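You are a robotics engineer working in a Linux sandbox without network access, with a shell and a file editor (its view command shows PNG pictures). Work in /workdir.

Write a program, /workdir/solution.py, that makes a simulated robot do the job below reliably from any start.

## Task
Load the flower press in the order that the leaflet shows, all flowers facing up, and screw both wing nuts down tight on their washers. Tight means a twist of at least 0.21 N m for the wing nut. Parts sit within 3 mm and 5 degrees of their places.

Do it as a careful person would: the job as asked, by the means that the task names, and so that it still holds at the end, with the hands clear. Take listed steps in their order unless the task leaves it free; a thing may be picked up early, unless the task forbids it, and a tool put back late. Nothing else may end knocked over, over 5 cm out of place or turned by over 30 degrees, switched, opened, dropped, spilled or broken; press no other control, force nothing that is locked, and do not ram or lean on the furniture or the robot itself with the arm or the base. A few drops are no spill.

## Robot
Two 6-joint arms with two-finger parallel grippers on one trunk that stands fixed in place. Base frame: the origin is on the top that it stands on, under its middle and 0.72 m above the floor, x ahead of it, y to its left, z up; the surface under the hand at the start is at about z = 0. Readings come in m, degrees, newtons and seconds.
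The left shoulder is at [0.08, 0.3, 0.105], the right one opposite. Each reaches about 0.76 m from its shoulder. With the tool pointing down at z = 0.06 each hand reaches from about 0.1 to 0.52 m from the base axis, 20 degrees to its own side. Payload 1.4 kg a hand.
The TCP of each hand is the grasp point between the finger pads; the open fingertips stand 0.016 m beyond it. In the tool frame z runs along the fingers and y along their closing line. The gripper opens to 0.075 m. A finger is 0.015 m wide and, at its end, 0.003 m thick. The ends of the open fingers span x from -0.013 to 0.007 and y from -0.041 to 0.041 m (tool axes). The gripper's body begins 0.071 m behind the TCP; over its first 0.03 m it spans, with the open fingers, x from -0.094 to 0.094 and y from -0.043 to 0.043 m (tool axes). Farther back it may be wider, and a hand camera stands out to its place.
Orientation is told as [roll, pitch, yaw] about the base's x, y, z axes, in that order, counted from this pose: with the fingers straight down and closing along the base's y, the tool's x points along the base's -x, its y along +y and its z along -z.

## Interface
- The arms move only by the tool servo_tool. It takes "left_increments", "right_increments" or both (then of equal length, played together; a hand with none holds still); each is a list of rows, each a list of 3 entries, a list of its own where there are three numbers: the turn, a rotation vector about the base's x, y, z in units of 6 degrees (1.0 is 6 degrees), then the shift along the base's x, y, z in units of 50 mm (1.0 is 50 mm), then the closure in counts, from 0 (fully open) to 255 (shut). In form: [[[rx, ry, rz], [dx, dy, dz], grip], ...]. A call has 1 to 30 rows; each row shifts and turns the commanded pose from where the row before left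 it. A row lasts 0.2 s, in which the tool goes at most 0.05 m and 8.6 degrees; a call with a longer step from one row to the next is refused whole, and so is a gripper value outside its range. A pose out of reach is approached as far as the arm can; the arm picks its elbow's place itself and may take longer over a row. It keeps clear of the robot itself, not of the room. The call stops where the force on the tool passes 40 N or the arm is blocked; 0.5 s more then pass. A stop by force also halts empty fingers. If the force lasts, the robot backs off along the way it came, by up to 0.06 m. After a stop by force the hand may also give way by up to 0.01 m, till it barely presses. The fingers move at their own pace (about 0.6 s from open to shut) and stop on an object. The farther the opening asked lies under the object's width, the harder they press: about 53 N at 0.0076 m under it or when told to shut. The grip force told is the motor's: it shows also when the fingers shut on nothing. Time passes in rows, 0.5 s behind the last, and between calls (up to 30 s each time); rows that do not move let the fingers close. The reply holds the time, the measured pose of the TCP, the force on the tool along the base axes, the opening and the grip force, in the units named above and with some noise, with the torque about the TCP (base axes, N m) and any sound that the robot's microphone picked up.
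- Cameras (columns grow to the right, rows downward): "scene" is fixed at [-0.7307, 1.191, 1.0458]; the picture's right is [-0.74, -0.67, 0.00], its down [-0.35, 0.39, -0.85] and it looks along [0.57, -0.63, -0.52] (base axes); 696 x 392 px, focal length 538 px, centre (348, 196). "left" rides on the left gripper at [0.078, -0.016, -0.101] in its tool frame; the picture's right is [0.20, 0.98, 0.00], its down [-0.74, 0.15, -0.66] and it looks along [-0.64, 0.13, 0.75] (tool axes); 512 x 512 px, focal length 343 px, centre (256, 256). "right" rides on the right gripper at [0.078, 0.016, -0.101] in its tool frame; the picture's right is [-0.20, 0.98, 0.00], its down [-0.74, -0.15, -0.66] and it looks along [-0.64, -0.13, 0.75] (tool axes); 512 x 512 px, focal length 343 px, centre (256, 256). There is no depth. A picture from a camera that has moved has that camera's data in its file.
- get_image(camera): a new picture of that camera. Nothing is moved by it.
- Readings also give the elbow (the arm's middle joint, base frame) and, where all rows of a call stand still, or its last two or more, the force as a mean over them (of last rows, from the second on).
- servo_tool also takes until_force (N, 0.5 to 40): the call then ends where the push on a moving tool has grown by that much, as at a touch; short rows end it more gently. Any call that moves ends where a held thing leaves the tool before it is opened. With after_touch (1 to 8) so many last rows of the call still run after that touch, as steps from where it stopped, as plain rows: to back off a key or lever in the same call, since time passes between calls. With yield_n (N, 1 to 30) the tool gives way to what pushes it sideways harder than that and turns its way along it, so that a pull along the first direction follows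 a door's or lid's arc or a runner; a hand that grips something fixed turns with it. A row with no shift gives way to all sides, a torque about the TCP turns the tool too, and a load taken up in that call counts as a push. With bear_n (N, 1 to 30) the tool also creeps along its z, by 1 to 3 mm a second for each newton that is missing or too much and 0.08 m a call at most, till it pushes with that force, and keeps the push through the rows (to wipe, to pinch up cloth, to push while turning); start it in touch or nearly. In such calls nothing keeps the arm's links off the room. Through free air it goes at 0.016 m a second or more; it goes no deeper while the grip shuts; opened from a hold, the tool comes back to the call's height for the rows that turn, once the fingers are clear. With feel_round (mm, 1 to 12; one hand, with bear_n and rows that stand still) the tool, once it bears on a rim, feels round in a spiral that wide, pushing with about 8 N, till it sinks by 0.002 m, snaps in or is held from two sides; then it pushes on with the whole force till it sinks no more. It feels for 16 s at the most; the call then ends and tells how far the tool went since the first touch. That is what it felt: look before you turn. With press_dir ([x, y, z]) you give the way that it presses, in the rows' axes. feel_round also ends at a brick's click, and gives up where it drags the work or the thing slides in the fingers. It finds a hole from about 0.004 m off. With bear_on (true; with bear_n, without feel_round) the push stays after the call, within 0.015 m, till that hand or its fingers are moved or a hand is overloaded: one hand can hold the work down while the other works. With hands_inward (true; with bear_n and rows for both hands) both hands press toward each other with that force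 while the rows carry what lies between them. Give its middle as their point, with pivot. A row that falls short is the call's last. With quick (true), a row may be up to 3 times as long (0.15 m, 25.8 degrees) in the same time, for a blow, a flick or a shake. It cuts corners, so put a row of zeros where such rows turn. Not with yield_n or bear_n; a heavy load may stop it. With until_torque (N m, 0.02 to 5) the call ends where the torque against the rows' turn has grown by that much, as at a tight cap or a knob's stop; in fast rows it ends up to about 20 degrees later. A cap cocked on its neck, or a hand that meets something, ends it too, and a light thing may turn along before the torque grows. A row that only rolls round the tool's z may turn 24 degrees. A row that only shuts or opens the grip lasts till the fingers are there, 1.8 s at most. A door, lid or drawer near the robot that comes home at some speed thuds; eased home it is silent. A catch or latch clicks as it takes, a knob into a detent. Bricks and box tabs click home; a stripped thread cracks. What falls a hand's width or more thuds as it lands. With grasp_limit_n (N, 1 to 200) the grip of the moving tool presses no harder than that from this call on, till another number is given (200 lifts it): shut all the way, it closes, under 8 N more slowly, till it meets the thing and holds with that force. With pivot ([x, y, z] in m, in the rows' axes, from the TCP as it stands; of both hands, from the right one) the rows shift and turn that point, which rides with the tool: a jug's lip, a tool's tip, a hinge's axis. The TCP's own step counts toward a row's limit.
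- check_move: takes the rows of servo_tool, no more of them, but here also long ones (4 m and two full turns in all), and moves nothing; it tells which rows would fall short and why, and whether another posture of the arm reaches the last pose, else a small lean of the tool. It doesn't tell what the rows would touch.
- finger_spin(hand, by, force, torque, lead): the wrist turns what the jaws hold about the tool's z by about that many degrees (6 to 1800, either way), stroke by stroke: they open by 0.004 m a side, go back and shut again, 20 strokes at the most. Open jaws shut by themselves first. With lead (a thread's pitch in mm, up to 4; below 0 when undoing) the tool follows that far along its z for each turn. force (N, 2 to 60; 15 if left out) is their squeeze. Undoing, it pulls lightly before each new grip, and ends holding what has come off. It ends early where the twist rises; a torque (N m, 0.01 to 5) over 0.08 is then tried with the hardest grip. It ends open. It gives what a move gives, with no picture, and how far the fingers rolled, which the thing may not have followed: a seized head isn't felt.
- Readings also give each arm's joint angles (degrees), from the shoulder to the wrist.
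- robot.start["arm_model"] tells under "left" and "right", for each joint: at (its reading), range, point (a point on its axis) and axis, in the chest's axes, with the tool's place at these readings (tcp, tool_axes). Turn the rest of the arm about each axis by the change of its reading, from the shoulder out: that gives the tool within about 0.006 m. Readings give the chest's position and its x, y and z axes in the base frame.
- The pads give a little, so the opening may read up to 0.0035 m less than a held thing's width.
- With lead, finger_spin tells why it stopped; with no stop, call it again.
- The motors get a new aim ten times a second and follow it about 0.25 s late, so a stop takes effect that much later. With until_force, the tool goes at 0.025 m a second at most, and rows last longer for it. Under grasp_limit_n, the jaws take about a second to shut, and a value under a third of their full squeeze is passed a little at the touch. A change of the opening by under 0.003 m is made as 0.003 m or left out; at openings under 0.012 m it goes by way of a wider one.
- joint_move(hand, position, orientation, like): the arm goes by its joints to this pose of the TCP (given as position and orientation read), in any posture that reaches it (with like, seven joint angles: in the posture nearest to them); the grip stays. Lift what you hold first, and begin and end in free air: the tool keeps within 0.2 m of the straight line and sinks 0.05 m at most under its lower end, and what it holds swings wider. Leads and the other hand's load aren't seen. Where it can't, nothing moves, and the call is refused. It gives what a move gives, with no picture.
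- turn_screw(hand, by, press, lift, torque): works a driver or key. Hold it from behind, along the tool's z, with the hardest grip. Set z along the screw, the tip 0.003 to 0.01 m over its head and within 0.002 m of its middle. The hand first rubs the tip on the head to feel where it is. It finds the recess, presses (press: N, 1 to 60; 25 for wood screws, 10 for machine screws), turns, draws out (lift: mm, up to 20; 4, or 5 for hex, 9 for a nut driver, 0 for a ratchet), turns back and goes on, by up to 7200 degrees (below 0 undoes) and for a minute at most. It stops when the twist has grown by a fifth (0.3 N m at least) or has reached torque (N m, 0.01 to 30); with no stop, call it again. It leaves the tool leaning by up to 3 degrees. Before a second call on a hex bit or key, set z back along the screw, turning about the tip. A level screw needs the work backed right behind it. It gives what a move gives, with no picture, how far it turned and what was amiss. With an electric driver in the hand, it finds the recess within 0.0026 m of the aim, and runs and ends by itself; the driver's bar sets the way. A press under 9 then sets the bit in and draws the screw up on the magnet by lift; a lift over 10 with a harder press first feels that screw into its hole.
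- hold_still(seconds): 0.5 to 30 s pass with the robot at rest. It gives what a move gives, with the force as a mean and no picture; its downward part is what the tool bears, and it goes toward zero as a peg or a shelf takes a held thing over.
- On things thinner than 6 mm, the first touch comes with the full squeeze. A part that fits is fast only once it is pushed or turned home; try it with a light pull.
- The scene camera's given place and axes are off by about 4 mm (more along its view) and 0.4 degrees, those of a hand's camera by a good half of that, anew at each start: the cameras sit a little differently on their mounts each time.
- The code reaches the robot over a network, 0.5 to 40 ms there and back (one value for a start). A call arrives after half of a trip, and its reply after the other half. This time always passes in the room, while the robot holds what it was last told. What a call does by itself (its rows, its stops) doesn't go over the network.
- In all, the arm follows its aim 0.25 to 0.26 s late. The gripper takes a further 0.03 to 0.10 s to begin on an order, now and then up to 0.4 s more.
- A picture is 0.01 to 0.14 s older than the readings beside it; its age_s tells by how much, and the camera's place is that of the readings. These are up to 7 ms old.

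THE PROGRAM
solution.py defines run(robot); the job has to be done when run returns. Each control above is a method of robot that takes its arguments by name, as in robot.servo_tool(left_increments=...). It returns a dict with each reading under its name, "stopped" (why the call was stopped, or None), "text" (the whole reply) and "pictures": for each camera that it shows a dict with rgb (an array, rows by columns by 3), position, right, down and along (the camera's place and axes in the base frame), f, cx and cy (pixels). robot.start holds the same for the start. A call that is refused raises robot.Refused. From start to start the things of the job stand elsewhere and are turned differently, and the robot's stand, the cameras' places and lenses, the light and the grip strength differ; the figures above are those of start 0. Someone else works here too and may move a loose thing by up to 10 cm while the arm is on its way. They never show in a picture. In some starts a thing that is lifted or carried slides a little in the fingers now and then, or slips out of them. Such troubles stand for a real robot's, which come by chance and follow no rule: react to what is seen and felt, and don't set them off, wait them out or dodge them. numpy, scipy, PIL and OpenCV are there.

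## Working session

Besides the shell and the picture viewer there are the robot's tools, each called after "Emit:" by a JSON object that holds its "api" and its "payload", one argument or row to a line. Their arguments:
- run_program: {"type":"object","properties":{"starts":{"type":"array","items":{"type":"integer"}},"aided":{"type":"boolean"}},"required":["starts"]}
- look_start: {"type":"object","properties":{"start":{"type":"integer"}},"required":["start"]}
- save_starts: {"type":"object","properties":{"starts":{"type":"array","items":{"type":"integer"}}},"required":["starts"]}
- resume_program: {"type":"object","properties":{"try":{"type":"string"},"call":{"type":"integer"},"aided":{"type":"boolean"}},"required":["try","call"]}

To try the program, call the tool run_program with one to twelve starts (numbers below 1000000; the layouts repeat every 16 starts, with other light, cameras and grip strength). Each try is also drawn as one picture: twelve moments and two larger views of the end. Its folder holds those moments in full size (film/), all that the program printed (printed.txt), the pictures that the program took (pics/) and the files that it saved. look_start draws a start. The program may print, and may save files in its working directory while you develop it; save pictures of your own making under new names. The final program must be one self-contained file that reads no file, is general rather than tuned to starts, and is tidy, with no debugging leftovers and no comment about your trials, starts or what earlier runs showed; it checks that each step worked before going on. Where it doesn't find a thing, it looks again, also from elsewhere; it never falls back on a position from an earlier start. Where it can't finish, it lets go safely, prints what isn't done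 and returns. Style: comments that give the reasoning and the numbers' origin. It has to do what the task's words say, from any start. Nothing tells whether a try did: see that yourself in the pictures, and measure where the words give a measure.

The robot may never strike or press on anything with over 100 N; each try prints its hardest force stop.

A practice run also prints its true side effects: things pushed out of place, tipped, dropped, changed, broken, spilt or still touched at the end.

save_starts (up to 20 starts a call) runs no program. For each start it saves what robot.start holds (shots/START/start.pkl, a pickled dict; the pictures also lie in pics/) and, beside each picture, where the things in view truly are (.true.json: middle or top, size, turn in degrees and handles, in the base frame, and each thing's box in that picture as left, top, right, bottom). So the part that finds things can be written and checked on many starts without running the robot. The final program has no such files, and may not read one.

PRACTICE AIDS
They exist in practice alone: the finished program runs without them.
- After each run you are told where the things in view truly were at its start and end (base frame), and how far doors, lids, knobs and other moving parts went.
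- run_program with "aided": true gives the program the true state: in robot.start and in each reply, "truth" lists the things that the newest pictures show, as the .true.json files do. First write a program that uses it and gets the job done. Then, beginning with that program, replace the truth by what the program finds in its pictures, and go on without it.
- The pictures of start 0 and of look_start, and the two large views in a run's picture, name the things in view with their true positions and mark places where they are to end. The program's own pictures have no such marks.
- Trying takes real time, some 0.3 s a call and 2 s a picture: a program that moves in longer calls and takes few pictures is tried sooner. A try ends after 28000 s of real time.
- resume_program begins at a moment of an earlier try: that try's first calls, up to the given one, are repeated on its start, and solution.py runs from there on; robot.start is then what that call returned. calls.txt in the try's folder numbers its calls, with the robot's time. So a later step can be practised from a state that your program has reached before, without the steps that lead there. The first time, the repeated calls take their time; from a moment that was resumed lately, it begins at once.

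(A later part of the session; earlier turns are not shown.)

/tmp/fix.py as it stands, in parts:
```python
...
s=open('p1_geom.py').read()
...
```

Emit:
{"api": "run_program", "payload": {
  "starts": [200,201,202,203,204,205,206,207,208,209,210,211]
}}

```text
start 200: the program ran to its end; ended at 426 s after 366 calls; force stops 3, the hardest at 43 N; side effects: none; picture: runs/048_start200/film.png
truly, at the start (base frame, m): corrugated card pad middle [0.275, 0.195, 0.017], turned 0.0 degrees; flower blotter middle [0.275, -0.177, 0.016], turned 0.0 degrees; corrugated card pad middle [0.275, 0.277, 0.017], turned 0.0 degrees; flower blotter middle [0.275, -0.259, 0.016], turned 0.0 degrees; corrugated card pad middle [0.275, 0.359, 0.017], turned 0.0 degrees; flower blotter middle [0.275, -0.095, 0.016], turned 0.0 degrees; corrugated card pad middle [0.275, 0.441, 0.017], turned 0.0 degrees; flower press lid middle [0.275, -0.34, 0.02], turned 0.0 degrees; washer middle [0.19, 0.025, 0.017], turned -90.0 degrees; washer middle [0.19, -0.025, 0.017], turned -90.0 degrees; wing nut middle [0.117, -0.044, 0.005], turned 38.0 degrees; wing nut middle [0.079, 0.08, 0.005], turned 93.0 degrees; flower press base middle [0.275, 0.05, 0.033], turned -90.0 degrees; project board middle [0.275, 0.05, 0.008], turned -90.0 degrees; leaflet middle [0.513, 0.103, 0.273], turned -90.0 degrees; yellow t-shirt middle [0.14, 0.64, 0.032], its own corners (two of the hem, then the upper outer ends) [[0.144, 0.561, 0.001], [0.141, 0.633, 0.001], [0.244, 0.679, 0.001], [0.065, 0.579, 0.001]], the middle of its top edge [0.165, 0.734, 0.002], 21% lying open
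truly, at the end (base frame, m): corrugated card pad middle [0.238, 0.049, 0.024], turned -90.0 degrees; corrugated card pad middle [0.277, 0.05, 0.028], turned -90.0 degrees; flower blotter middle [0.221, 0.036, 0.02], turned -90.0 degrees; corrugated card pad middle [0.275, 0.441, 0.017], turned 0.0 degrees; flower press lid middle [0.275, -0.34, 0.02], turned 0.0 degrees; washer middle [0.19, 0.025, 0.017], turned -90.0 degrees; washer middle [0.19, -0.025, 0.017], turned -90.0 degrees; wing nut middle [0.117, -0.044, 0.005], turned 38.0 degrees; wing nut middle [0.079, 0.08, 0.005], turned 93.0 degrees; yellow t-shirt middle [0.14, 0.64, 0.032], its own corners (two of the hem, then the upper outer ends) [[0.144, 0.561, 0.001], [0.141, 0.633, 0.001], [0.244, 0.679, 0.001], [0.065, 0.579, 0.001]], the middle of its top edge [0.165, 0.734, 0.002], 21% lying open; flower press base middle [0.276, 0.05, 0.033], turned -90.0 degrees; project board middle [0.275, 0.05, 0.008], turned -90.0 degrees
Trying again: the pad has slipped out of the left hand.
Trying again: the left arm was stopped: stopped in row 2 (left hand): the force on the tool passed its limit at 43 N (the readings are from after the stop); the commanded pose is now the measured one.
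Trying again: the left arm was stopped: stopped in row 2 (left hand): the force on the tool passed its limit at 40 N (the readings are from after the stop); the commanded pose is now the measured one.
Not finished: there is no place for the purple blotter.
Still to be fitted: 1 x pad, 1 x purple blotter, 1 x lid, 2 x washer, 2 x wing nut
While the left arm withdrew, the left arm was stopped: stopped in row 10 (left hand): the force on the tool passed its limit at 41 N (the readings are from after the stop); the commanded pose is now the measured one.

start 201: the program ran to its end; ended at 1481 s after 1077 calls; force stops 0; side effects: none; picture: runs/048_start201/film.png
truly, at the start (base frame, m): corrugated card pad middle [0.275, 0.195, 0.017], turned 0.0 degrees; flower blotter middle [0.275, -0.177, 0.016], turned 0.0 degrees; corrugated card pad middle [0.275, 0.277, 0.017], turned 0.0 degrees; flower blotter middle [0.275, -0.259, 0.016], turned 0.0 degrees; corrugated card pad middle [0.275, 0.359, 0.017], turned 0.0 degrees; flower blotter middle [0.275, -0.095, 0.016], turned 0.0 degrees; corrugated card pad middle [0.275, 0.441, 0.017], turned 0.0 degrees; flower press lid middle [0.275, -0.34, 0.02], turned 0.0 degrees; wing nut middle [0.116, -0.067, 0.005], turned -61.0 degrees; flower press base middle [0.275, 0.05, 0.033], turned -90.0 degrees; project board middle [0.275, 0.05, 0.008], turned -90.0 degrees; leaflet middle [0.526, -0.034, 0.273], turned -94.0 degrees; yellow t-shirt middle [0.14, 0.64, 0.032], its own corners (two of the hem, then the upper outer ends) [[0.144, 0.561, 0.001], [0.141, 0.633, 0.001], [0.244, 0.679, 0.001], [0.065, 0.579, 0.001]], the middle of its top edge [0.165, 0.734, 0.002], 21% lying open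; round gift tag middle [0.715, -0.332, 0.154], turned 90.0 degrees; gift tag rack middle [0.715, -0.26, 0.147], turned 90.0 degrees; round gift tag middle [0.715, -0.26, 0.154], turned 90.0 degrees
truly, at the end (base frame, m): corrugated card pad middle [0.274, 0.05, 0.02], turned -90.0 degrees; flower blotter middle [0.274, 0.05, 0.023], turned -90.0 degrees; corrugated card pad middle [0.274, 0.05, 0.026], turned -90.0 degrees; flower blotter middle [0.274, 0.051, 0.029], turned -90.0 degrees; corrugated card pad middle [0.274, 0.051, 0.032], turned -90.0 degrees; flower blotter middle [0.274, 0.05, 0.035], turned -90.0 degrees; corrugated card pad middle [0.275, 0.049, 0.038], turned -90.0 degrees; flower press lid middle [0.274, 0.05, 0.045], turned -90.0 degrees; washer middle [0.276, 0.133, 0.05], turned -99.0 degrees; wing nut middle [0.275, 0.133, 0.06], turned 129.0 degrees; wing nut middle [0.274, -0.033, 0.06], turned -177.0 degrees; yellow t-shirt middle [0.14, 0.64, 0.032], its own corners (two of the hem, then the upper outer ends) [[0.144, 0.561, 0.001], [0.141, 0.633, 0.001], [0.244, 0.679, 0.001], [0.065, 0.579, 0.001]], the middle of its top edge [0.165, 0.734, 0.002], 21% lying open; leaflet middle [0.037, -0.403, -0.187], turned -90.0 degrees
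Trying again: the wing nut lies with no room for the fingers.
Trying again: the wing nut lies with no room for the fingers.
Trying again: the wing nut lies with no room for the fingers.
The press is loaded as the leaflet shows, and both wing nuts are tight.

start 202: the program ran to its end; ended at 1429 s after 1006 calls; force stops 0; side effects: none; picture: runs/048_start202/film.png
truly, at the start (base frame, m): corrugated card pad middle [0.275, 0.195, 0.017], turned 0.0 degrees; flower blotter middle [0.275, -0.177, 0.016], turned 0.0 degrees; corrugated card pad middle [0.275, 0.277, 0.017], turned 0.0 degrees; flower blotter middle [0.275, -0.259, 0.016], turned 0.0 degrees; corrugated card pad middle [0.275, 0.359, 0.017], turned 0.0 degrees; flower blotter middle [0.275, -0.095, 0.016], turned 0.0 degrees; corrugated card pad middle [0.275, 0.441, 0.017], turned 0.0 degrees; flower press lid middle [0.275, -0.34, 0.02], turned 0.0 degrees; washer middle [0.19, 0.025, 0.017], turned -90.0 degrees; washer middle [0.19, -0.025, 0.017], turned -90.0 degrees; wing nut middle [0.07, -0.048, 0.005], turned 121.0 degrees; wing nut middle [0.143, -0.013, 0.006], turned -48.0 degrees; flower press base middle [0.275, 0.05, 0.033], turned -90.0 degrees; project board middle [0.275, 0.05, 0.008], turned -90.0 degrees; leaflet middle [0.534, -0.014, 0.273], turned -94.0 degrees; yellow t-shirt middle [0.14, 0.64, 0.032], its own corners (two of the hem, then the upper outer ends) [[0.144, 0.561, 0.001], [0.141, 0.633, 0.001], [0.244, 0.679, 0.001], [0.065, 0.579, 0.001]], the middle of its top edge [0.165, 0.734, 0.002], 21% lying open
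truly, at the end (base frame, m): corrugated card pad middle [0.276, 0.049, 0.02], turned -91.0 degrees; flower blotter middle [0.275, 0.049, 0.023], turned -91.0 degrees; corrugated card pad middle [0.276, 0.049, 0.026], turned -90.0 degrees; flower blotter middle [0.276, 0.051, 0.029], turned -90.0 degrees; corrugated card pad middle [0.276, 0.049, 0.032], turned -90.0 degrees; flower blotter middle [0.274, 0.049, 0.035], turned -91.0 degrees; corrugated card pad middle [0.275, 0.049, 0.038], turned -91.0 degrees; flower press lid middle [0.275, 0.05, 0.045], turned -91.0 degrees; washer middle [0.276, 0.132, 0.05], turned -91.0 degrees; wing nut middle [0.276, 0.133, 0.06], turned 125.0 degrees; wing nut middle [0.275, -0.033, 0.06], turned 13.0 degrees; yellow t-shirt middle [0.14, 0.64, 0.032], its own corners (two of the hem, then the upper outer ends) [[0.144, 0.561, 0.001], [0.141, 0.633, 0.001], [0.244, 0.679, 0.001], [0.065, 0.579, 0.001]], the middle of its top edge [0.165, 0.734, 0.002], 21% lying open; flower press base middle [0.275, 0.05, 0.033], turned -90.0 degrees; project board middle [0.275, 0.05, 0.008], turned -90.0 degrees
Trying again: the wing nut was missed by the left hand.
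The press is loaded as the leaflet shows, and both wing nuts are tight.

start 203: the program ran to its end; ended at 1311 s after 941 calls; force stops 0; side effects: none; picture: runs/048_start203/film.png
truly, at the start (base frame, m): corrugated card pad middle [0.275, 0.195, 0.017], turned 0.0 degrees; flower blotter middle [0.275, -0.177, 0.016], turned 0.0 degrees; corrugated card pad middle [0.275, 0.277, 0.017], turned 0.0 degrees; flower blotter middle [0.275, -0.259, 0.016], turned 0.0 degrees; corrugated card pad middle [0.275, 0.359, 0.017], turned 0.0 degrees; flower blotter middle [0.275, -0.095, 0.016], turned 0.0 degrees; corrugated card pad middle [0.275, 0.441, 0.017], turned 0.0 degrees; flower press lid middle [0.275, -0.34, 0.02], turned 0.0 degrees; washer middle [0.19, 0.025, 0.017], turned -90.0 degrees; washer middle [0.19, -0.025, 0.017], turned -90.0 degrees; wing nut middle [0.08, 0.09, 0.005], turned 66.0 degrees; wing nut middle [0.109, -0.058, 0.005], turned 147.0 degrees; flower press base middle [0.275, 0.05, 0.033], turned -90.0 degrees; project board middle [0.275, 0.05, 0.008], turned -90.0 degrees; leaflet middle [0.522, -0.033, 0.273], turned -87.0 degrees; yellow t-shirt middle [0.14, 0.64, 0.032], its own corners (two of the hem, then the upper outer ends) [[0.144, 0.561, 0.001], [0.141, 0.633, 0.001], [0.244, 0.679, 0.001], [0.065, 0.579, 0.001]], the middle of its top edge [0.165, 0.734, 0.002], 21% lying open
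truly, at the end (base frame, m): corrugated card pad middle [0.276, 0.049, 0.02], turned -90.0 degrees; corrugated card pad middle [0.276, 0.051, 0.026], turned -90.0 degrees; flower blotter middle [0.275, 0.049, 0.029], turned -90.0 degrees; corrugated card pad middle [0.276, 0.049, 0.032], turned -90.0 degrees; flower blotter middle [0.275, 0.049, 0.035], turned -90.0 degrees; corrugated card pad middle [0.275, 0.05, 0.038], turned -90.0 degrees; flower press lid middle [0.275, 0.05, 0.045], turned -90.0 degrees; washer middle [0.275, 0.132, 0.05], turned -92.0 degrees; wing nut middle [0.276, 0.133, 0.06], turned 127.0 degrees; yellow t-shirt middle [0.14, 0.64, 0.032], its own corners (two of the hem, then the upper outer ends) [[0.144, 0.561, 0.001], [0.141, 0.633, 0.001], [0.244, 0.679, 0.001], [0.065, 0.579, 0.001]], the middle of its top edge [0.165, 0.734, 0.002], 21% lying open; flower press base middle [0.275, 0.05, 0.033], turned -90.0 degrees; project board middle [0.275, 0.05, 0.008], turned -90.0 degrees
The press is loaded as the leaflet shows, and both wing nuts are tight.

start 204: the program ran to its end; ended at 1269 s after 908 calls; force stops 0; side effects: none; picture: runs/048_start204/film.png
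truly, at the start (base frame, m): corrugated card pad middle [0.275, 0.395, 0.017], turned 0.0 degrees; flower blotter middle [0.275, 0.023, 0.016], turned 0.0 degrees; corrugated card pad middle [0.275, 0.477, 0.017], turned 0.0 degrees; flower blotter middle [0.275, -0.059, 0.016], turned 0.0 degrees; flower blotter middle [0.275, 0.105, 0.016], turned 0.0 degrees; corrugated card pad middle [0.275, 0.641, 0.017], turned 0.0 degrees; flower press lid middle [0.275, -0.14, 0.02], turned 0.0 degrees; wing nut middle [0.12, 0.224, 0.005], turned 137.0 degrees; flower press base middle [0.275, 0.25, 0.033], turned -90.0 degrees; project board middle [0.275, 0.25, 0.008], turned -90.0 degrees; leaflet middle [0.521, 0.223, 0.273], turned -84.0 degrees; badge shell middle [0.725, -0.28, 0.143], turned 90.0 degrees; badge shell middle [0.725, -0.355, 0.143], turned 90.0 degrees; badge shell middle [0.725, -0.43, 0.143], turned 90.0 degrees; round gift tag middle [0.715, -0.132, 0.154], turned 90.0 degrees; ink pad middle [0.75, 0.15, 0.148], turned -90.0 degrees
truly, at the end (base frame, m): corrugated card pad middle [0.275, 0.249, 0.02], turned -90.0 degrees; flower blotter middle [0.275, 0.25, 0.023], turned -90.0 degrees; corrugated card pad middle [0.275, 0.249, 0.026], turned -90.0 degrees; flower blotter middle [0.274, 0.249, 0.035], turned -90.0 degrees; flower press lid middle [0.274, 0.249, 0.045], turned -90.0 degrees; washer middle [0.275, 0.167, 0.05], turned -91.0 degrees; wing nut middle [0.274, 0.167, 0.06], turned -55.0 degrees; flower press base middle [0.275, 0.25, 0.033], turned -90.0 degrees; project board middle [0.275, 0.25, 0.008], turned -90.0 degrees; leaflet middle [0.521, 0.223, 0.273], turned -84.0 degrees; yellow t-shirt middle [0.14, 0.84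, 0.032], its own corners (two of the hem, then the upper outer ends) [[0.144, 0.761, 0.001], [0.141, 0.833, 0.001], [0.244, 0.879, 0.001], [0.065, 0.779, 0.001]], the middle of its top edge [0.165, 0.934, 0.002], 21% lying open
Trying again: the wing nut lies where neither hand gets at it.
Trying again: the pad has slipped out of the left hand.
Trying again: the wing nut has slipped out of the left hand.
The press is loaded as the leaflet shows, and both wing nuts are tight.

start 205: the program ran to its end; ended at 1428 s after 1005 calls; force stops 0; side effects: none; picture: runs/048_start205/film.png
truly, at the start (base frame, m): corrugated card pad middle [0.275, 0.195, 0.017], turned 0.0 degrees; flower blotter middle [0.275, -0.177, 0.016], turned 0.0 degrees; corrugated card pad middle [0.275, 0.277, 0.017], turned 0.0 degrees; flower blotter middle [0.275, -0.259, 0.016], turned 0.0 degrees; corrugated card pad middle [0.275, 0.359, 0.017], turned 0.0 degrees; flower blotter middle [0.275, -0.095, 0.016], turned 0.0 degrees; corrugated card pad middle [0.275, 0.441, 0.017], turned 0.0 degrees; flower press lid middle [0.275, -0.34, 0.02], turned 0.0 degrees; wing nut middle [0.144, -0.041, 0.006], turned -60.0 degrees; flower press base middle [0.275, 0.05, 0.033], turned -90.0 degrees; project board middle [0.275, 0.05, 0.008], turned -90.0 degrees; leaflet middle [0.518, 0.081, 0.273], turned -85.0 degrees; project board middle [0.085, 0.338, -0.156], turned -90.0 degrees; yellow t-shirt middle [0.14, 0.64, 0.032], its own corners (two of the hem, then the upper outer ends) [[0.144, 0.561, 0.001], [0.141, 0.633, 0.001], [0.244, 0.679, 0.001], [0.065, 0.579, 0.001]], the middle of its top edge [0.165, 0.734, 0.002], 21% lying open; gift tag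 rack middle [0.715, -0.26, 0.147], turned 90.0 degrees; round gift tag middle [0.715, -0.332, 0.154], turned 90.0 degrees
truly, at the end (base frame, m): corrugated card pad middle [0.274, 0.05, 0.02], turned -90.0 degrees; corrugated card pad middle [0.274, 0.05, 0.026], turned -90.0 degrees; flower blotter middle [0.274, 0.05, 0.029], turned -90.0 degrees; corrugated card pad middle [0.275, 0.049, 0.032], turned -91.0 degrees; flower blotter middle [0.275, 0.049, 0.035], turned -91.0 degrees; corrugated card pad middle [0.275, 0.05, 0.038], turned -91.0 degrees; flower press lid middle [0.274, 0.05, 0.045], turned -90.0 degrees; washer middle [0.276, 0.133, 0.05], turned -92.0 degrees; washer middle [0.275, -0.033, 0.051], turned -107.0 degrees; wing nut middle [0.275, -0.033, 0.06], turned -163.0 degrees; wing nut middle [0.276, 0.133, 0.06], turned 125.0 degrees; yellow t-shirt middle [0.14, 0.64, 0.032], its own corners (two of the hem, then the upper outer ends) [[0.144, 0.561, 0.001], [0.141, 0.633, 0.001], [0.244, 0.679, 0.001], [0.065, 0.579, 0.001]], the middle of its top edge [0.165, 0.734, 0.002], 21% lying open; project board middle [0.085, 0.338, -0.156], turned -90.0 degrees; leaflet middle [0.037, -0.403, -0.187], turned -90.0 degrees
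Trying again: the wing nut lies with no room for the fingers.
Trying again: the wing nut lies with no room for the fingers.
The press is loaded as the leaflet shows, and both wing nuts are tight.

start 206: the program ran to its end; ended at 1307 s after 908 calls; force stops 0; side effects: none; picture: runs/048_start206/film.png
truly, at the start (base frame, m): corrugated card pad middle [0.275, 0.195, 0.017], turned 0.0 degrees; flower blotter middle [0.275, -0.177, 0.016], turned 0.0 degrees; corrugated card pad middle [0.275, 0.277, 0.017], turned 0.0 degrees; flower blotter middle [0.275, -0.259, 0.016], turned 0.0 degrees; corrugated card pad middle [0.275, 0.359, 0.017], turned 0.0 degrees; flower blotter middle [0.275, -0.095, 0.016], turned 0.0 degrees; corrugated card pad middle [0.275, 0.441, 0.017], turned 0.0 degrees; flower press lid middle [0.275, -0.34, 0.02], turned 0.0 degrees; wing nut middle [0.213, 0.103, 0.011], turned -68.0 degrees; wing nut middle [0.144, 0.09, 0.006], turned 32.0 degrees; flower press base middle [0.275, 0.05, 0.033], turned -90.0 degrees; project board middle [0.275, 0.05, 0.008], turned -90.0 degrees; leaflet middle [0.518, 0.072, 0.273], turned -91.0 degrees; yellow t-shirt middle [0.14, 0.64, 0.032], its own corners (two of the hem, then the upper outer ends) [[0.144, 0.561, 0.001], [0.141, 0.633, 0.001], [0.244, 0.679, 0.001], [0.065, 0.579, 0.001]], the middle of its top edge [0.165, 0.734, 0.002], 21% lying open; gift tag rack middle [0.715, -0.26, 0.147], turned 90.0 degrees; round gift tag middle [0.715, -0.332, 0.154], turned 90.0 degrees
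truly, at the end (base frame, m): corrugated card pad middle [0.275, 0.049, 0.02], turned -90.0 degrees; flower blotter middle [0.275, 0.049, 0.023], turned -90.0 degrees; corrugated card pad middle [0.275, 0.051, 0.026], turned -90.0 degrees; flower blotter middle [0.275, 0.05, 0.029], turned -90.0 degrees; corrugated card pad middle [0.275, 0.05, 0.032], turned -90.0 degrees; flower blotter middle [0.275, 0.049, 0.035], turned -90.0 degrees; corrugated card pad middle [0.276, 0.049, 0.038], turned -90.0 degrees; flower press lid middle [0.275, 0.049, 0.045], turned -90.0 degrees; washer middle [0.275, 0.133, 0.05], turned -98.0 degrees; wing nut middle [0.275, 0.133, 0.06], turned 133.0 degrees; wing nut middle [0.275, -0.033, 0.06], turned -158.0 degrees; yellow t-shirt middle [0.14, 0.64, 0.032], its own corners (two of the hem, then the upper outer ends) [[0.144, 0.561, 0.001], [0.141, 0.633, 0.001], [0.244, 0.679, 0.001], [0.065, 0.579, 0.001]], the middle of its top edge [0.165, 0.734, 0.002], 21% lying open; flower press base middle [0.275, 0.05, 0.033], turned -90.0 degrees
Trying again: the yellow blotter has slipped out of the right hand.
The press is loaded as the leaflet shows, and both wing nuts are tight.

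start 207: the program ran to its end; ended at 1288 s after 918 calls; force stops 0; side effects: none; picture: runs/048_start207/film.png
truly, at the start (base frame, m): corrugated card pad middle [0.275, 0.195, 0.017], turned 0.0 degrees; flower blotter middle [0.275, -0.177, 0.016], turned 0.0 degrees; corrugated card pad middle [0.275, 0.277, 0.017], turned 0.0 degrees; flower blotter middle [0.275, -0.259, 0.016], turned 0.0 degrees; corrugated card pad middle [0.275, 0.359, 0.017], turned 0.0 degrees; flower blotter middle [0.275, -0.095, 0.016], turned 0.0 degrees; corrugated card pad middle [0.275, 0.441, 0.017], turned 0.0 degrees; flower press lid middle [0.275, -0.34, 0.02], turned 0.0 degrees; wing nut middle [0.206, 0.098, 0.011], turned -133.0 degrees; flower press base middle [0.275, 0.05, 0.033], turned -90.0 degrees; project board middle [0.275, 0.05, 0.008], turned -90.0 degrees; leaflet middle [0.508, -0.017, 0.273], turned -87.0 degrees; project board middle [0.085, 0.338, -0.156], turned -90.0 degrees; filled resin mould middle [0.7, 0.33, 0.146], turned 90.0 degrees; yellow t-shirt middle [0.14, 0.64, 0.032], its own corners (two of the hem, then the upper outer ends) [[0.144, 0.561, 0.001], [0.141, 0.633, 0.001], [0.244, 0.679, 0.001], [0.065, 0.579, 0.001]], the middle of its top edge [0.165, 0.734, 0.002], 21% lying open; dish of teal paint middle [0.71, 0.44, 0.148], turned 90.0 degrees
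truly, at the end (base frame, m): corrugated card pad middle [0.275, 0.05, 0.02], turned -90.0 degrees; corrugated card pad middle [0.275, 0.051, 0.026], turned -90.0 degrees; flower blotter middle [0.275, 0.05, 0.029], turned -90.0 degrees; corrugated card pad middle [0.275, 0.05, 0.032], turned -90.0 degrees; flower blotter middle [0.275, 0.05, 0.035], turned -90.0 degrees; corrugated card pad middle [0.276, 0.05, 0.038], turned -90.0 degrees; flower press lid middle [0.275, 0.05, 0.045], turned -90.0 degrees; washer middle [0.276, 0.132, 0.051], turned -97.0 degrees; washer middle [0.275, -0.033, 0.05], turned -90.0 degrees; wing nut middle [0.275, -0.033, 0.06], turned 178.0 degrees; wing nut middle [0.276, 0.133, 0.06], turned 112.0 degrees; yellow t-shirt middle [0.14, 0.64, 0.032], its own corners (two of the hem, then the upper outer ends) [[0.144, 0.561, 0.001], [0.141, 0.633, 0.001], [0.244, 0.679, 0.001], [0.065, 0.579, 0.001]], the middle of its top edge [0.165, 0.734, 0.002], 21% lying open; project board middle [0.085, 0.338, -0.156], turned -90.0 degrees; leaflet middle [0.037, -0.403, -0.187], turned -90.0 degrees; flower press base middle [0.275, 0.05, 0.033], turned -90.0 degrees; project board middle [0.275, 0.05, 0.008], turned -90.0 degrees
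Trying again: the wing nut lies where neither hand gets at it.
The press is loaded as the leaflet shows, and both wing nuts are tight.

start 208: the program ran to its end; ended at 1313 s after 929 calls; force stops 0; side effects: none; picture: runs/048_start208/film.png
truly, at the start (base frame, m): corrugated card pad middle [0.275, 0.195, 0.017], turned 0.0 degrees; flower blotter middle [0.275, -0.177, 0.016], turned 0.0 degrees; corrugated card pad middle [0.275, 0.277, 0.017], turned 0.0 degrees; flower blotter middle [0.275, -0.259, 0.016], turned 0.0 degrees; corrugated card pad middle [0.275, 0.359, 0.017], turned 0.0 degrees; flower blotter middle [0.275, -0.095, 0.016], turned 0.0 degrees; corrugated card pad middle [0.275, 0.441, 0.017], turned 0.0 degrees; flower press lid middle [0.275, -0.34, 0.02], turned 0.0 degrees; flower press base middle [0.275, 0.05, 0.033], turned -90.0 degrees; project board middle [0.275, 0.05, 0.008], turned -90.0 degrees; leaflet middle [0.502, -0.057, 0.273], turned -91.0 degrees; yellow t-shirt middle [0.14, 0.64, 0.032], its own corners (two of the hem, then the upper outer ends) [[0.144, 0.561, 0.001], [0.141, 0.633, 0.001], [0.244, 0.679, 0.001], [0.065, 0.579, 0.001]], the middle of its top edge [0.165, 0.734, 0.002], 21% lying open; gift tag rack middle [0.715, -0.26, 0.147], turned 90.0 degrees; round gift tag middle [0.715, -0.26, 0.154], turned 90.0 degrees; round gift tag middle [0.715, -0.332, 0.154], turned 90.0 degrees; round gift tag middle [0.715, -0.188, 0.154], turned 90.0 degrees
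truly, at the end (base frame, m): corrugated card pad middle [0.276, 0.049, 0.02], turned -91.0 degrees; flower blotter middle [0.275, 0.049, 0.023], turned -91.0 degrees; corrugated card pad middle [0.275, 0.049, 0.026], turned -91.0 degrees; corrugated card pad middle [0.275, 0.05, 0.032], turned -90.0 degrees; flower blotter middle [0.274, 0.049, 0.035], turned -90.0 degrees; corrugated card pad middle [0.275, 0.049, 0.038], turned -90.0 degrees; flower press lid middle [0.275, 0.049, 0.045], turned -90.0 degrees; washer middle [0.275, -0.034, 0.05], turned -91.0 degrees; washer middle [0.275, 0.133, 0.05], turned -89.0 degrees; wing nut middle [0.275, -0.033, 0.06], turned -165.0 degrees; wing nut middle [0.276, 0.133, 0.06], turned 125.0 degrees; yellow t-shirt middle [0.14, 0.64, 0.032], its own corners (two of the hem, then the upper outer ends) [[0.144, 0.561, 0.001], [0.141, 0.633, 0.001], [0.244, 0.679, 0.001], [0.065, 0.579, 0.001]], the middle of its top edge [0.165, 0.734, 0.002], 21% lying open; leaflet middle [0.037, -0.403, -0.187], turned -90.0 degrees; flower press base middle [0.275, 0.05, 0.033], turned -90.0 degrees; project board middle [0.275, 0.05, 0.008], turned -90.0 degrees
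The press is loaded as the leaflet shows, and both wing nuts are tight.

start 209: the program ran to its end; ended at 1299 s after 906 calls; force stops 0; side effects: none; picture: runs/048_start209/film.png
truly, at the start (base frame, m): corrugated card pad middle [0.275, 0.195, 0.017], turned 0.0 degrees; flower blotter middle [0.275, -0.177, 0.016], turned 0.0 degrees; corrugated card pad middle [0.275, 0.277, 0.017], turned 0.0 degrees; flower blotter middle [0.275, -0.259, 0.016], turned 0.0 degrees; corrugated card pad middle [0.275, 0.359, 0.017], turned 0.0 degrees; flower blotter middle [0.275, -0.095, 0.016], turned 0.0 degrees; corrugated card pad middle [0.275, 0.441, 0.017], turned 0.0 degrees; flower press lid middle [0.275, -0.34, 0.02], turned 0.0 degrees; flower press base middle [0.275, 0.05, 0.033], turned -90.0 degrees; project board middle [0.275, 0.05, 0.008], turned -90.0 degrees; leaflet middle [0.502, 0.042, 0.273], turned -88.0 degrees; yellow t-shirt middle [0.14, 0.64, 0.032], its own corners (two of the hem, then the upper outer ends) [[0.144, 0.561, 0.001], [0.141, 0.633, 0.001], [0.244, 0.679, 0.001], [0.065, 0.579, 0.001]], the middle of its top edge [0.165, 0.734, 0.002], 21% lying open; gift tag rack middle [0.715, -0.26, 0.147], turned 90.0 degrees; round gift tag middle [0.715, -0.332, 0.154], turned 90.0 degrees; round gift tag middle [0.715, -0.26, 0.154], turned 90.0 degrees; round gift tag middle [0.715, -0.188, 0.154], turned 90.0 degrees
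truly, at the end (base frame, m): corrugated card pad middle [0.274, 0.05, 0.02], turned -90.0 degrees; flower blotter middle [0.274, 0.05, 0.023], turned -90.0 degrees; corrugated card pad middle [0.275, 0.05, 0.026], turned -90.0 degrees; flower blotter middle [0.275, 0.05, 0.029], turned -90.0 degrees; corrugated card pad middle [0.274, 0.05, 0.032], turned -90.0 degrees; flower blotter middle [0.274, 0.05, 0.035], turned -91.0 degrees; corrugated card pad middle [0.274, 0.05, 0.038], turned -91.0 degrees; flower press lid middle [0.275, 0.05, 0.045], turned -91.0 degrees; washer middle [0.276, 0.132, 0.05], turned -97.0 degrees; wing nut middle [0.275, -0.033, 0.06], turned -171.0 degrees; wing nut middle [0.276, 0.133, 0.06], turned 133.0 degrees; yellow t-shirt middle [0.14, 0.64, 0.032], its own corners (two of the hem, then the upper outer ends) [[0.144, 0.561, 0.001], [0.141, 0.633, 0.001], [0.244, 0.679, 0.001], [0.065, 0.579, 0.001]], the middle of its top edge [0.165, 0.734, 0.002], 21% lying open; leaflet middle [0.037, -0.403, -0.187], turned -90.0 degrees
The press is loaded as the leaflet shows, and both wing nuts are tight.

start 210: the program ran to its end; ended at 1373 s after 957 calls; force stops 0; side effects: none; picture: runs/048_start210/film.png
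truly, at the start (base frame, m): corrugated card pad middle [0.275, 0.195, 0.017], turned 0.0 degrees; flower blotter middle [0.275, -0.177, 0.016], turned 0.0 degrees; corrugated card pad middle [0.275, 0.277, 0.017], turned 0.0 degrees; flower blotter middle [0.275, -0.259, 0.016], turned 0.0 degrees; corrugated card pad middle [0.275, 0.359, 0.017], turned 0.0 degrees; flower blotter middle [0.275, -0.095, 0.016], turned 0.0 degrees; corrugated card pad middle [0.275, 0.441, 0.017], turned 0.0 degrees; flower press lid middle [0.275, -0.34, 0.02], turned 0.0 degrees; wing nut middle [0.187, 0.066, 0.011], turned -117.0 degrees; flower press base middle [0.275, 0.05, 0.033], turned -90.0 degrees; project board middle [0.275, 0.05, 0.008], turned -90.0 degrees; leaflet middle [0.528, 0.051, 0.273], turned -83.0 degrees; project board middle [0.085, 0.338, -0.156], turned -90.0 degrees; filled resin mould middle [0.7, 0.33, 0.146], turned 90.0 degrees; yellow t-shirt middle [0.14, 0.64, 0.032], its own corners (two of the hem, then the upper outer ends) [[0.144, 0.561, 0.001], [0.141, 0.633, 0.001], [0.244, 0.679, 0.001], [0.065, 0.579, 0.001]], the middle of its top edge [0.165, 0.734, 0.002], 21% lying open; round gift tag middle [0.715, -0.332, 0.154], turned 90.0 degrees
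truly, at the end (base frame, m): corrugated card pad middle [0.275, 0.05, 0.02], turned -90.0 degrees; flower blotter middle [0.275, 0.049, 0.023], turned -90.0 degrees; corrugated card pad middle [0.275, 0.051, 0.026], turned -90.0 degrees; flower blotter middle [0.275, 0.05, 0.029], turned -90.0 degrees; corrugated card pad middle [0.275, 0.05, 0.032], turned -90.0 degrees; flower blotter middle [0.275, 0.05, 0.035], turned -90.0 degrees; corrugated card pad middle [0.275, 0.05, 0.038], turned -90.0 degrees; flower press lid middle [0.275, 0.05, 0.045], turned -90.0 degrees; washer middle [0.276, 0.133, 0.05], turned -92.0 degrees; wing nut middle [0.276, 0.133, 0.06], turned 134.0 degrees; yellow t-shirt middle [0.14, 0.64, 0.032], its own corners (two of the hem, then the upper outer ends) [[0.144, 0.561, 0.001], [0.141, 0.633, 0.001], [0.244, 0.679, 0.001], [0.065, 0.579, 0.001]], the middle of its top edge [0.165, 0.734, 0.002], 21% lying open; project board middle [0.085, 0.338, -0.156], turned -90.0 degrees; leaflet middle [0.037, -0.403, -0.187], turned -90.0 degrees; flower press base middle [0.275, 0.05, 0.033], turned -90.0 degrees; project board middle [0.275, 0.05, 0.008], turned -90.0 degrees
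Trying again: the pad has slipped out of the left hand.
The press is loaded as the leaflet shows, and both wing nuts are tight.

start 211: the program ran to its end; ended at 1288 s after 922 calls; force stops 0; side effects: none; picture: runs/048_start211/film.png
truly, at the start (base frame, m): corrugated card pad middle [0.275, 0.195, 0.017], turned 0.0 degrees; flower blotter middle [0.275, -0.177, 0.016], turned 0.0 degrees; corrugated card pad middle [0.275, 0.277, 0.017], turned 0.0 degrees; flower blotter middle [0.275, -0.259, 0.016], turned 0.0 degrees; corrugated card pad middle [0.275, 0.359, 0.017], turned 0.0 degrees; flower blotter middle [0.275, -0.095, 0.016], turned 0.0 degrees; corrugated card pad middle [0.275, 0.441, 0.017], turned 0.0 degrees; flower press lid middle [0.275, -0.34, 0.02], turned 0.0 degrees; wing nut middle [0.157, 0.127, 0.01], turned -28.0 degrees; flower press base middle [0.275, 0.05, 0.033], turned -90.0 degrees; project board middle [0.275, 0.05, 0.008], turned -90.0 degrees; leaflet middle [0.529, 0.102, 0.273], turned -96.0 degrees; yellow t-shirt middle [0.14, 0.64, 0.032], its own corners (two of the hem, then the upper outer ends) [[0.144, 0.561, 0.001], [0.141, 0.633, 0.001], [0.244, 0.679, 0.001], [0.065, 0.579, 0.001]], the middle of its top edge [0.165, 0.734, 0.002], 21% lying open; gift tag rack middle [0.715, -0.26, 0.147], turned 90.0 degrees; round gift tag middle [0.715, -0.26, 0.154], turned 90.0 degrees; round gift tag middle [0.715, -0.332, 0.154], turned 90.0 degrees
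truly, at the end (base frame, m): corrugated card pad middle [0.274, 0.05, 0.02], turned -90.0 degrees; flower blotter middle [0.274, 0.05, 0.023], turned -90.0 degrees; corrugated card pad middle [0.274, 0.05, 0.026], turned -90.0 degrees; flower blotter middle [0.274, 0.05, 0.029], turned -90.0 degrees; corrugated card pad middle [0.274, 0.05, 0.032], turned -90.0 degrees; flower blotter middle [0.274, 0.05, 0.035], turned -90.0 degrees; corrugated card pad middle [0.274, 0.051, 0.038], turned -90.0 degrees; flower press lid middle [0.275, 0.05, 0.045], turned -90.0 degrees; washer middle [0.275, 0.133, 0.05], turned -91.0 degrees; wing nut middle [0.275, -0.033, 0.06], turned -180.0 degrees; wing nut middle [0.276, 0.133, 0.06], turned 132.0 degrees; yellow t-shirt middle [0.14, 0.64, 0.032], its own corners (two of the hem, then the upper outer ends) [[0.144, 0.561, 0.001], [0.141, 0.633, 0.001], [0.244, 0.679, 0.001], [0.065, 0.579, 0.001]], the middle of its top edge [0.165, 0.734, 0.002], 21% lying open; leaflet middle [0.037, -0.403, -0.187], turned -90.0 degrees; flower press base middle [0.275, 0.05, 0.033], turned -90.0 degrees; project board middle [0.275, 0.05, 0.008], turned -90.0 degrees
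The press is loaded as the leaflet shows, and both wing nuts are tight.
```

```bash
cd /workdir/runs/048_start200; ls pics | wc -l; ls pics | grep png | tail -60 | tr '\n' ' '; echo; awk '{printf "%s:%s:%s ", $1,$2,substr($4,1,3)}' calls.txt | cut -c1-5200 | tr ' ' '\n' | sed -n '100,366p' | tr '\n' ' '
```

```text
172
092_left.png 098_left.png 104_left.png 108_left.png 112_left.png 117_left.png 125_left.png 127_left.png 129_left.png 134_left.png 144_left.png 153_left.png 161_left.png 164_left.png 167_left.png 171_left.png 185_right.png 187_right.png 190_right.png 194_right.png 204_left.png 208_left.png 210_left.png 215_left.png 221_left.png 229_left.png 233_left.png 237_left.png 239_left.png 244_left.png 249_left.png 257_left.png 259_left.png 265_right.png 268_right.png 270_right.png 275_right.png 285_left.png 287_left.png 289_left.png 293_left.png 297_left.png 304_left.png 308_left.png 311_left.png 313_left.png 317_left.png 323_left.png 329_left.png 331_left.png 335_left.png 337_left.png 344_left.png 347_left.png 351_left.png 366_left.png 368_left.png 370_left.png 384_left.png 386_left.png 
100:140.8:ser 101:140.8:che 102:141.0:che 103:141.0:che 104:144.8:ser 105:146.3:ser 106:146.3:get 107:147.6:ser 108:147.6:get 109:149.2:ser 110:149.2:get 111:150.8:ser 112:153.1:ser 113:154.6:ser 114:154.6:get 115:156.0:ser 116:157.3:ser 117:158.3:ser 118:159.6:ser 119:161.1:ser 120:161.2:che 121:163.5:ser 122:165.0:ser 123:165.0:get 124:166.4:ser 125:167.3:ser 126:168.2:ser 127:169.1:ser 128:170.1:ser 129:171.6:ser 130:175.5:ser 131:175.5:get 132:180.9:ser 133:181.0:che 134:181.1:che 135:181.1:che 136:185.0:ser 137:186.5:ser 138:186.5:get 139:188.2:ser 140:189.1:ser 141:189.1:get 142:190.6:ser 143:190.6:get 144:192.2:ser 145:194.5:ser 146:196.1:ser 147:196.1:get 148:197.4:ser 149:198.3:ser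 150:199.3:ser 151:200.2:ser 152:201.1:ser 153:201.8:ser 154:203.3:ser 155:205.9:ser 156:205.9:che 157:206.0:che 158:208.3:ser 159:209.8:ser 160:209.8:get 161:211.4:ser 162:211.4:get 163:212.9:ser 164:212.9:get 165:214.5:ser 166:215.6:ser 167:217.2:ser 168:217.2:get 169:218.5:ser 170:219.4:ser 171:220.3:ser 172:221.9:ser 173:224.6:ser 174:224.6:che 175:228.4:ser 176:229.9:ser 177:229.9:get 178:231.5:ser 179:232.4:ser 180:233.3:ser 181:233.3:get 182:235.5:ser 183:235.5:get 184:237.1:ser 185:240.4:ser 186:241.3:ser 187:241.3:get 188:242.3:ser 189:243.2:ser 190:244.1:ser 191:245.0:ser 192:246.5:ser 193:246.6:get 194:247.9:ser 195:248.8:ser 196:249.7:ser 197:250.7:ser 198:252.2:ser 199:253.1:ser 200:253.1:get 201:253.2:che 202:256.5:ser 203:258.0:ser 204:258.0:get 205:259.4:ser 206:260.3:ser 207:261.2:ser 208:261.2:get 209:262.8:ser 210:262.8:get 211:264.4:ser 212:267.5:ser 213:268.4:ser 214:268.4:get 215:269.4:ser 216:270.3:ser 217:271.2:ser 218:272.8:ser 219:272.8:get 220:273.7:ser 221:274.6:ser 222:275.6:ser 223:276.5:ser 224:277.8:ser 225:278.7:ser 226:278.7:get 227:280.1:ser 228:280.1:get 229:285.0:ser 230:285.0:che 231:285.1:che 232:287.4:ser 233:288.9:ser 234:288.9:get 235:290.5:ser 236:291.4:ser 237:291.4:get 238:293.0:ser 239:293.0:get 240:294.5:ser 241:296.1:ser 242:297.6:ser 243:297.6:get 244:299.0:ser 245:299.9:ser 246:300.6:ser 247:302.1:ser 248:304.9:ser 249:304.9:che 250:308.6:ser 251:310.2:ser 252:310.2:get 253:311.7:ser 254:311.7:get 255:313.3:ser 256:313.3:get 257:314.9:ser 258:318.2:ser 259:319.2:ser 260:319.2:get 261:320.2:ser 262:321.1:ser 263:322.6:ser 264:322.6:get 265:324.0:ser 266:325.3:ser 267:326.2:ser 268:327.6:ser 269:328.9:ser 270:328.9:get 271:329.0:che 272:332.3:ser 273:333.8:ser 274:333.8:get 275:335.2:ser 276:336.1:ser 277:336.1:get 278:337.7:ser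 279:337.7:get 280:339.2:ser 281:342.5:ser 282:343.4:ser 283:343.4:get 284:344.4:ser 285:345.3:ser 286:346.2:ser 287:347.5:ser 288:347.5:get 289:348.9:ser 290:350.2:ser 291:351.1:ser 292:352.4:ser 293:353.4:ser 294:353.4:get 295:354.8:ser 296:354.8:get 297:354.9:che 298:357.8:ser 299:359.3:ser 300:359.3:get 301:360.3:ser 302:360.3:get 303:361.6:ser 304:362.6:ser 305:363.5:ser 306:364.4:ser 307:365.3:ser 308:365.3:get 309:366.3:ser 310:367.8:ser 311:367.8:get 312:369.4:ser 313:372.5:ser 314:373.4:ser 315:373.4:get 316:374.4:ser 317:375.3:ser 318:376.3:ser 319:377.2:ser 320:378.1:ser 321:379.0:ser 322:379.9:ser 323:380.9:ser 324:381.8:ser 325:382.7:ser 326:383.6:ser 327:384.5:ser 328:385.8:ser 329:385.8:get 330:387.4:ser 331:387.4:get 332:388.5:ser 333:388.5:get 334:389.5:ser 335:390.4:ser 336:391.3:ser 337:392.2:ser 338:393.1:ser 339:394.1:ser 340:395.0:ser 341:395.9:ser 342:396.8:ser 343:397.8:ser 344:398.7:ser 345:399.7:ser 346:401.2:ser 347:401.2:get 348:402.5:ser 349:402.5:get 350:403.5:ser 351:404.4:ser 352:405.9:ser 353:406.8:ser 354:407.7:ser 355:408.6:ser 356:409.5:ser 357:410.4:ser 358:411.2:ser 359:412.5:ser 360:413.8:ser 361:417.3:ser 362:418.6:ser 363:419.5:ser 364:420.8:ser 365:425.6:ser 366:426.5:ser 
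```

View /workdir/runs/048_start200/film.png

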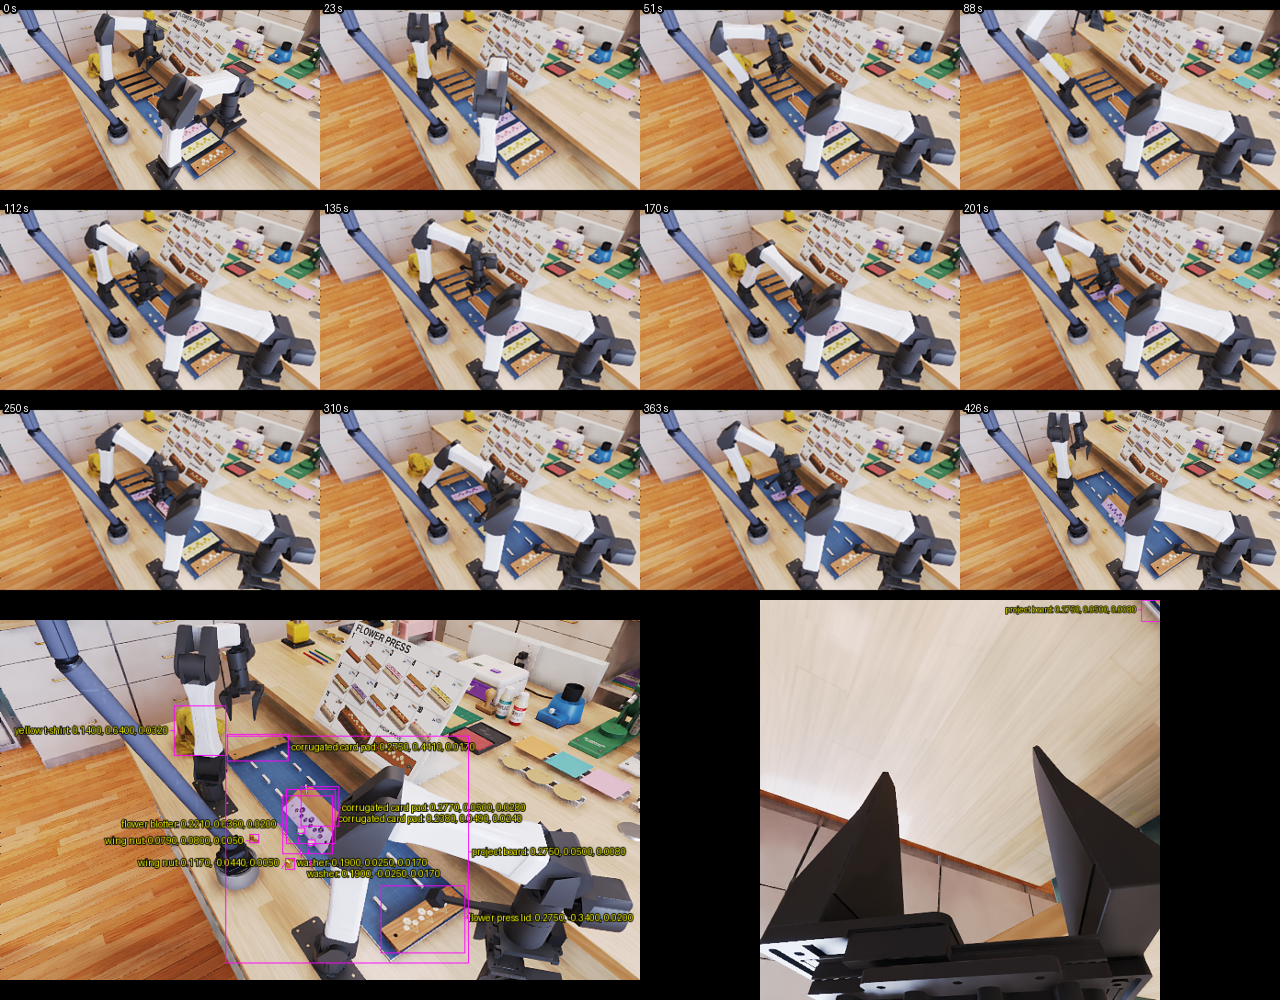

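```bash
cd /workdir/runs/048_start200; python3 - <<'E'
import cv2,glob,numpy as np,os
fs=sorted(glob.glob('pics/*.png'))
names=[os.path.basename(f)[:-4] for f in fs]
sel=[f for f in fs if 125<=int(os.path.basename(f)[:3])][:60]
def sheet(sel,out):
    ims=[]
    for f in sel:
        im=cv2.resize(cv2.imread(f)[:400],(256,200),interpolation=cv2.INTER_AREA); cv2.putText(im,os.path.basename(f)[:5],(3,16),0,.6,(0,255,255),2); ims.append(im)
    while len(ims)%7: ims.append(np.zeros_like(ims[0]))
    cv2.imwrite(out,np.vstack([np.hstack(ims[i:i+7]) for i in range(0,len(ims),7)]))
sheet(sel,'/tmp/s.png')
E
```

```text
(no output)
```

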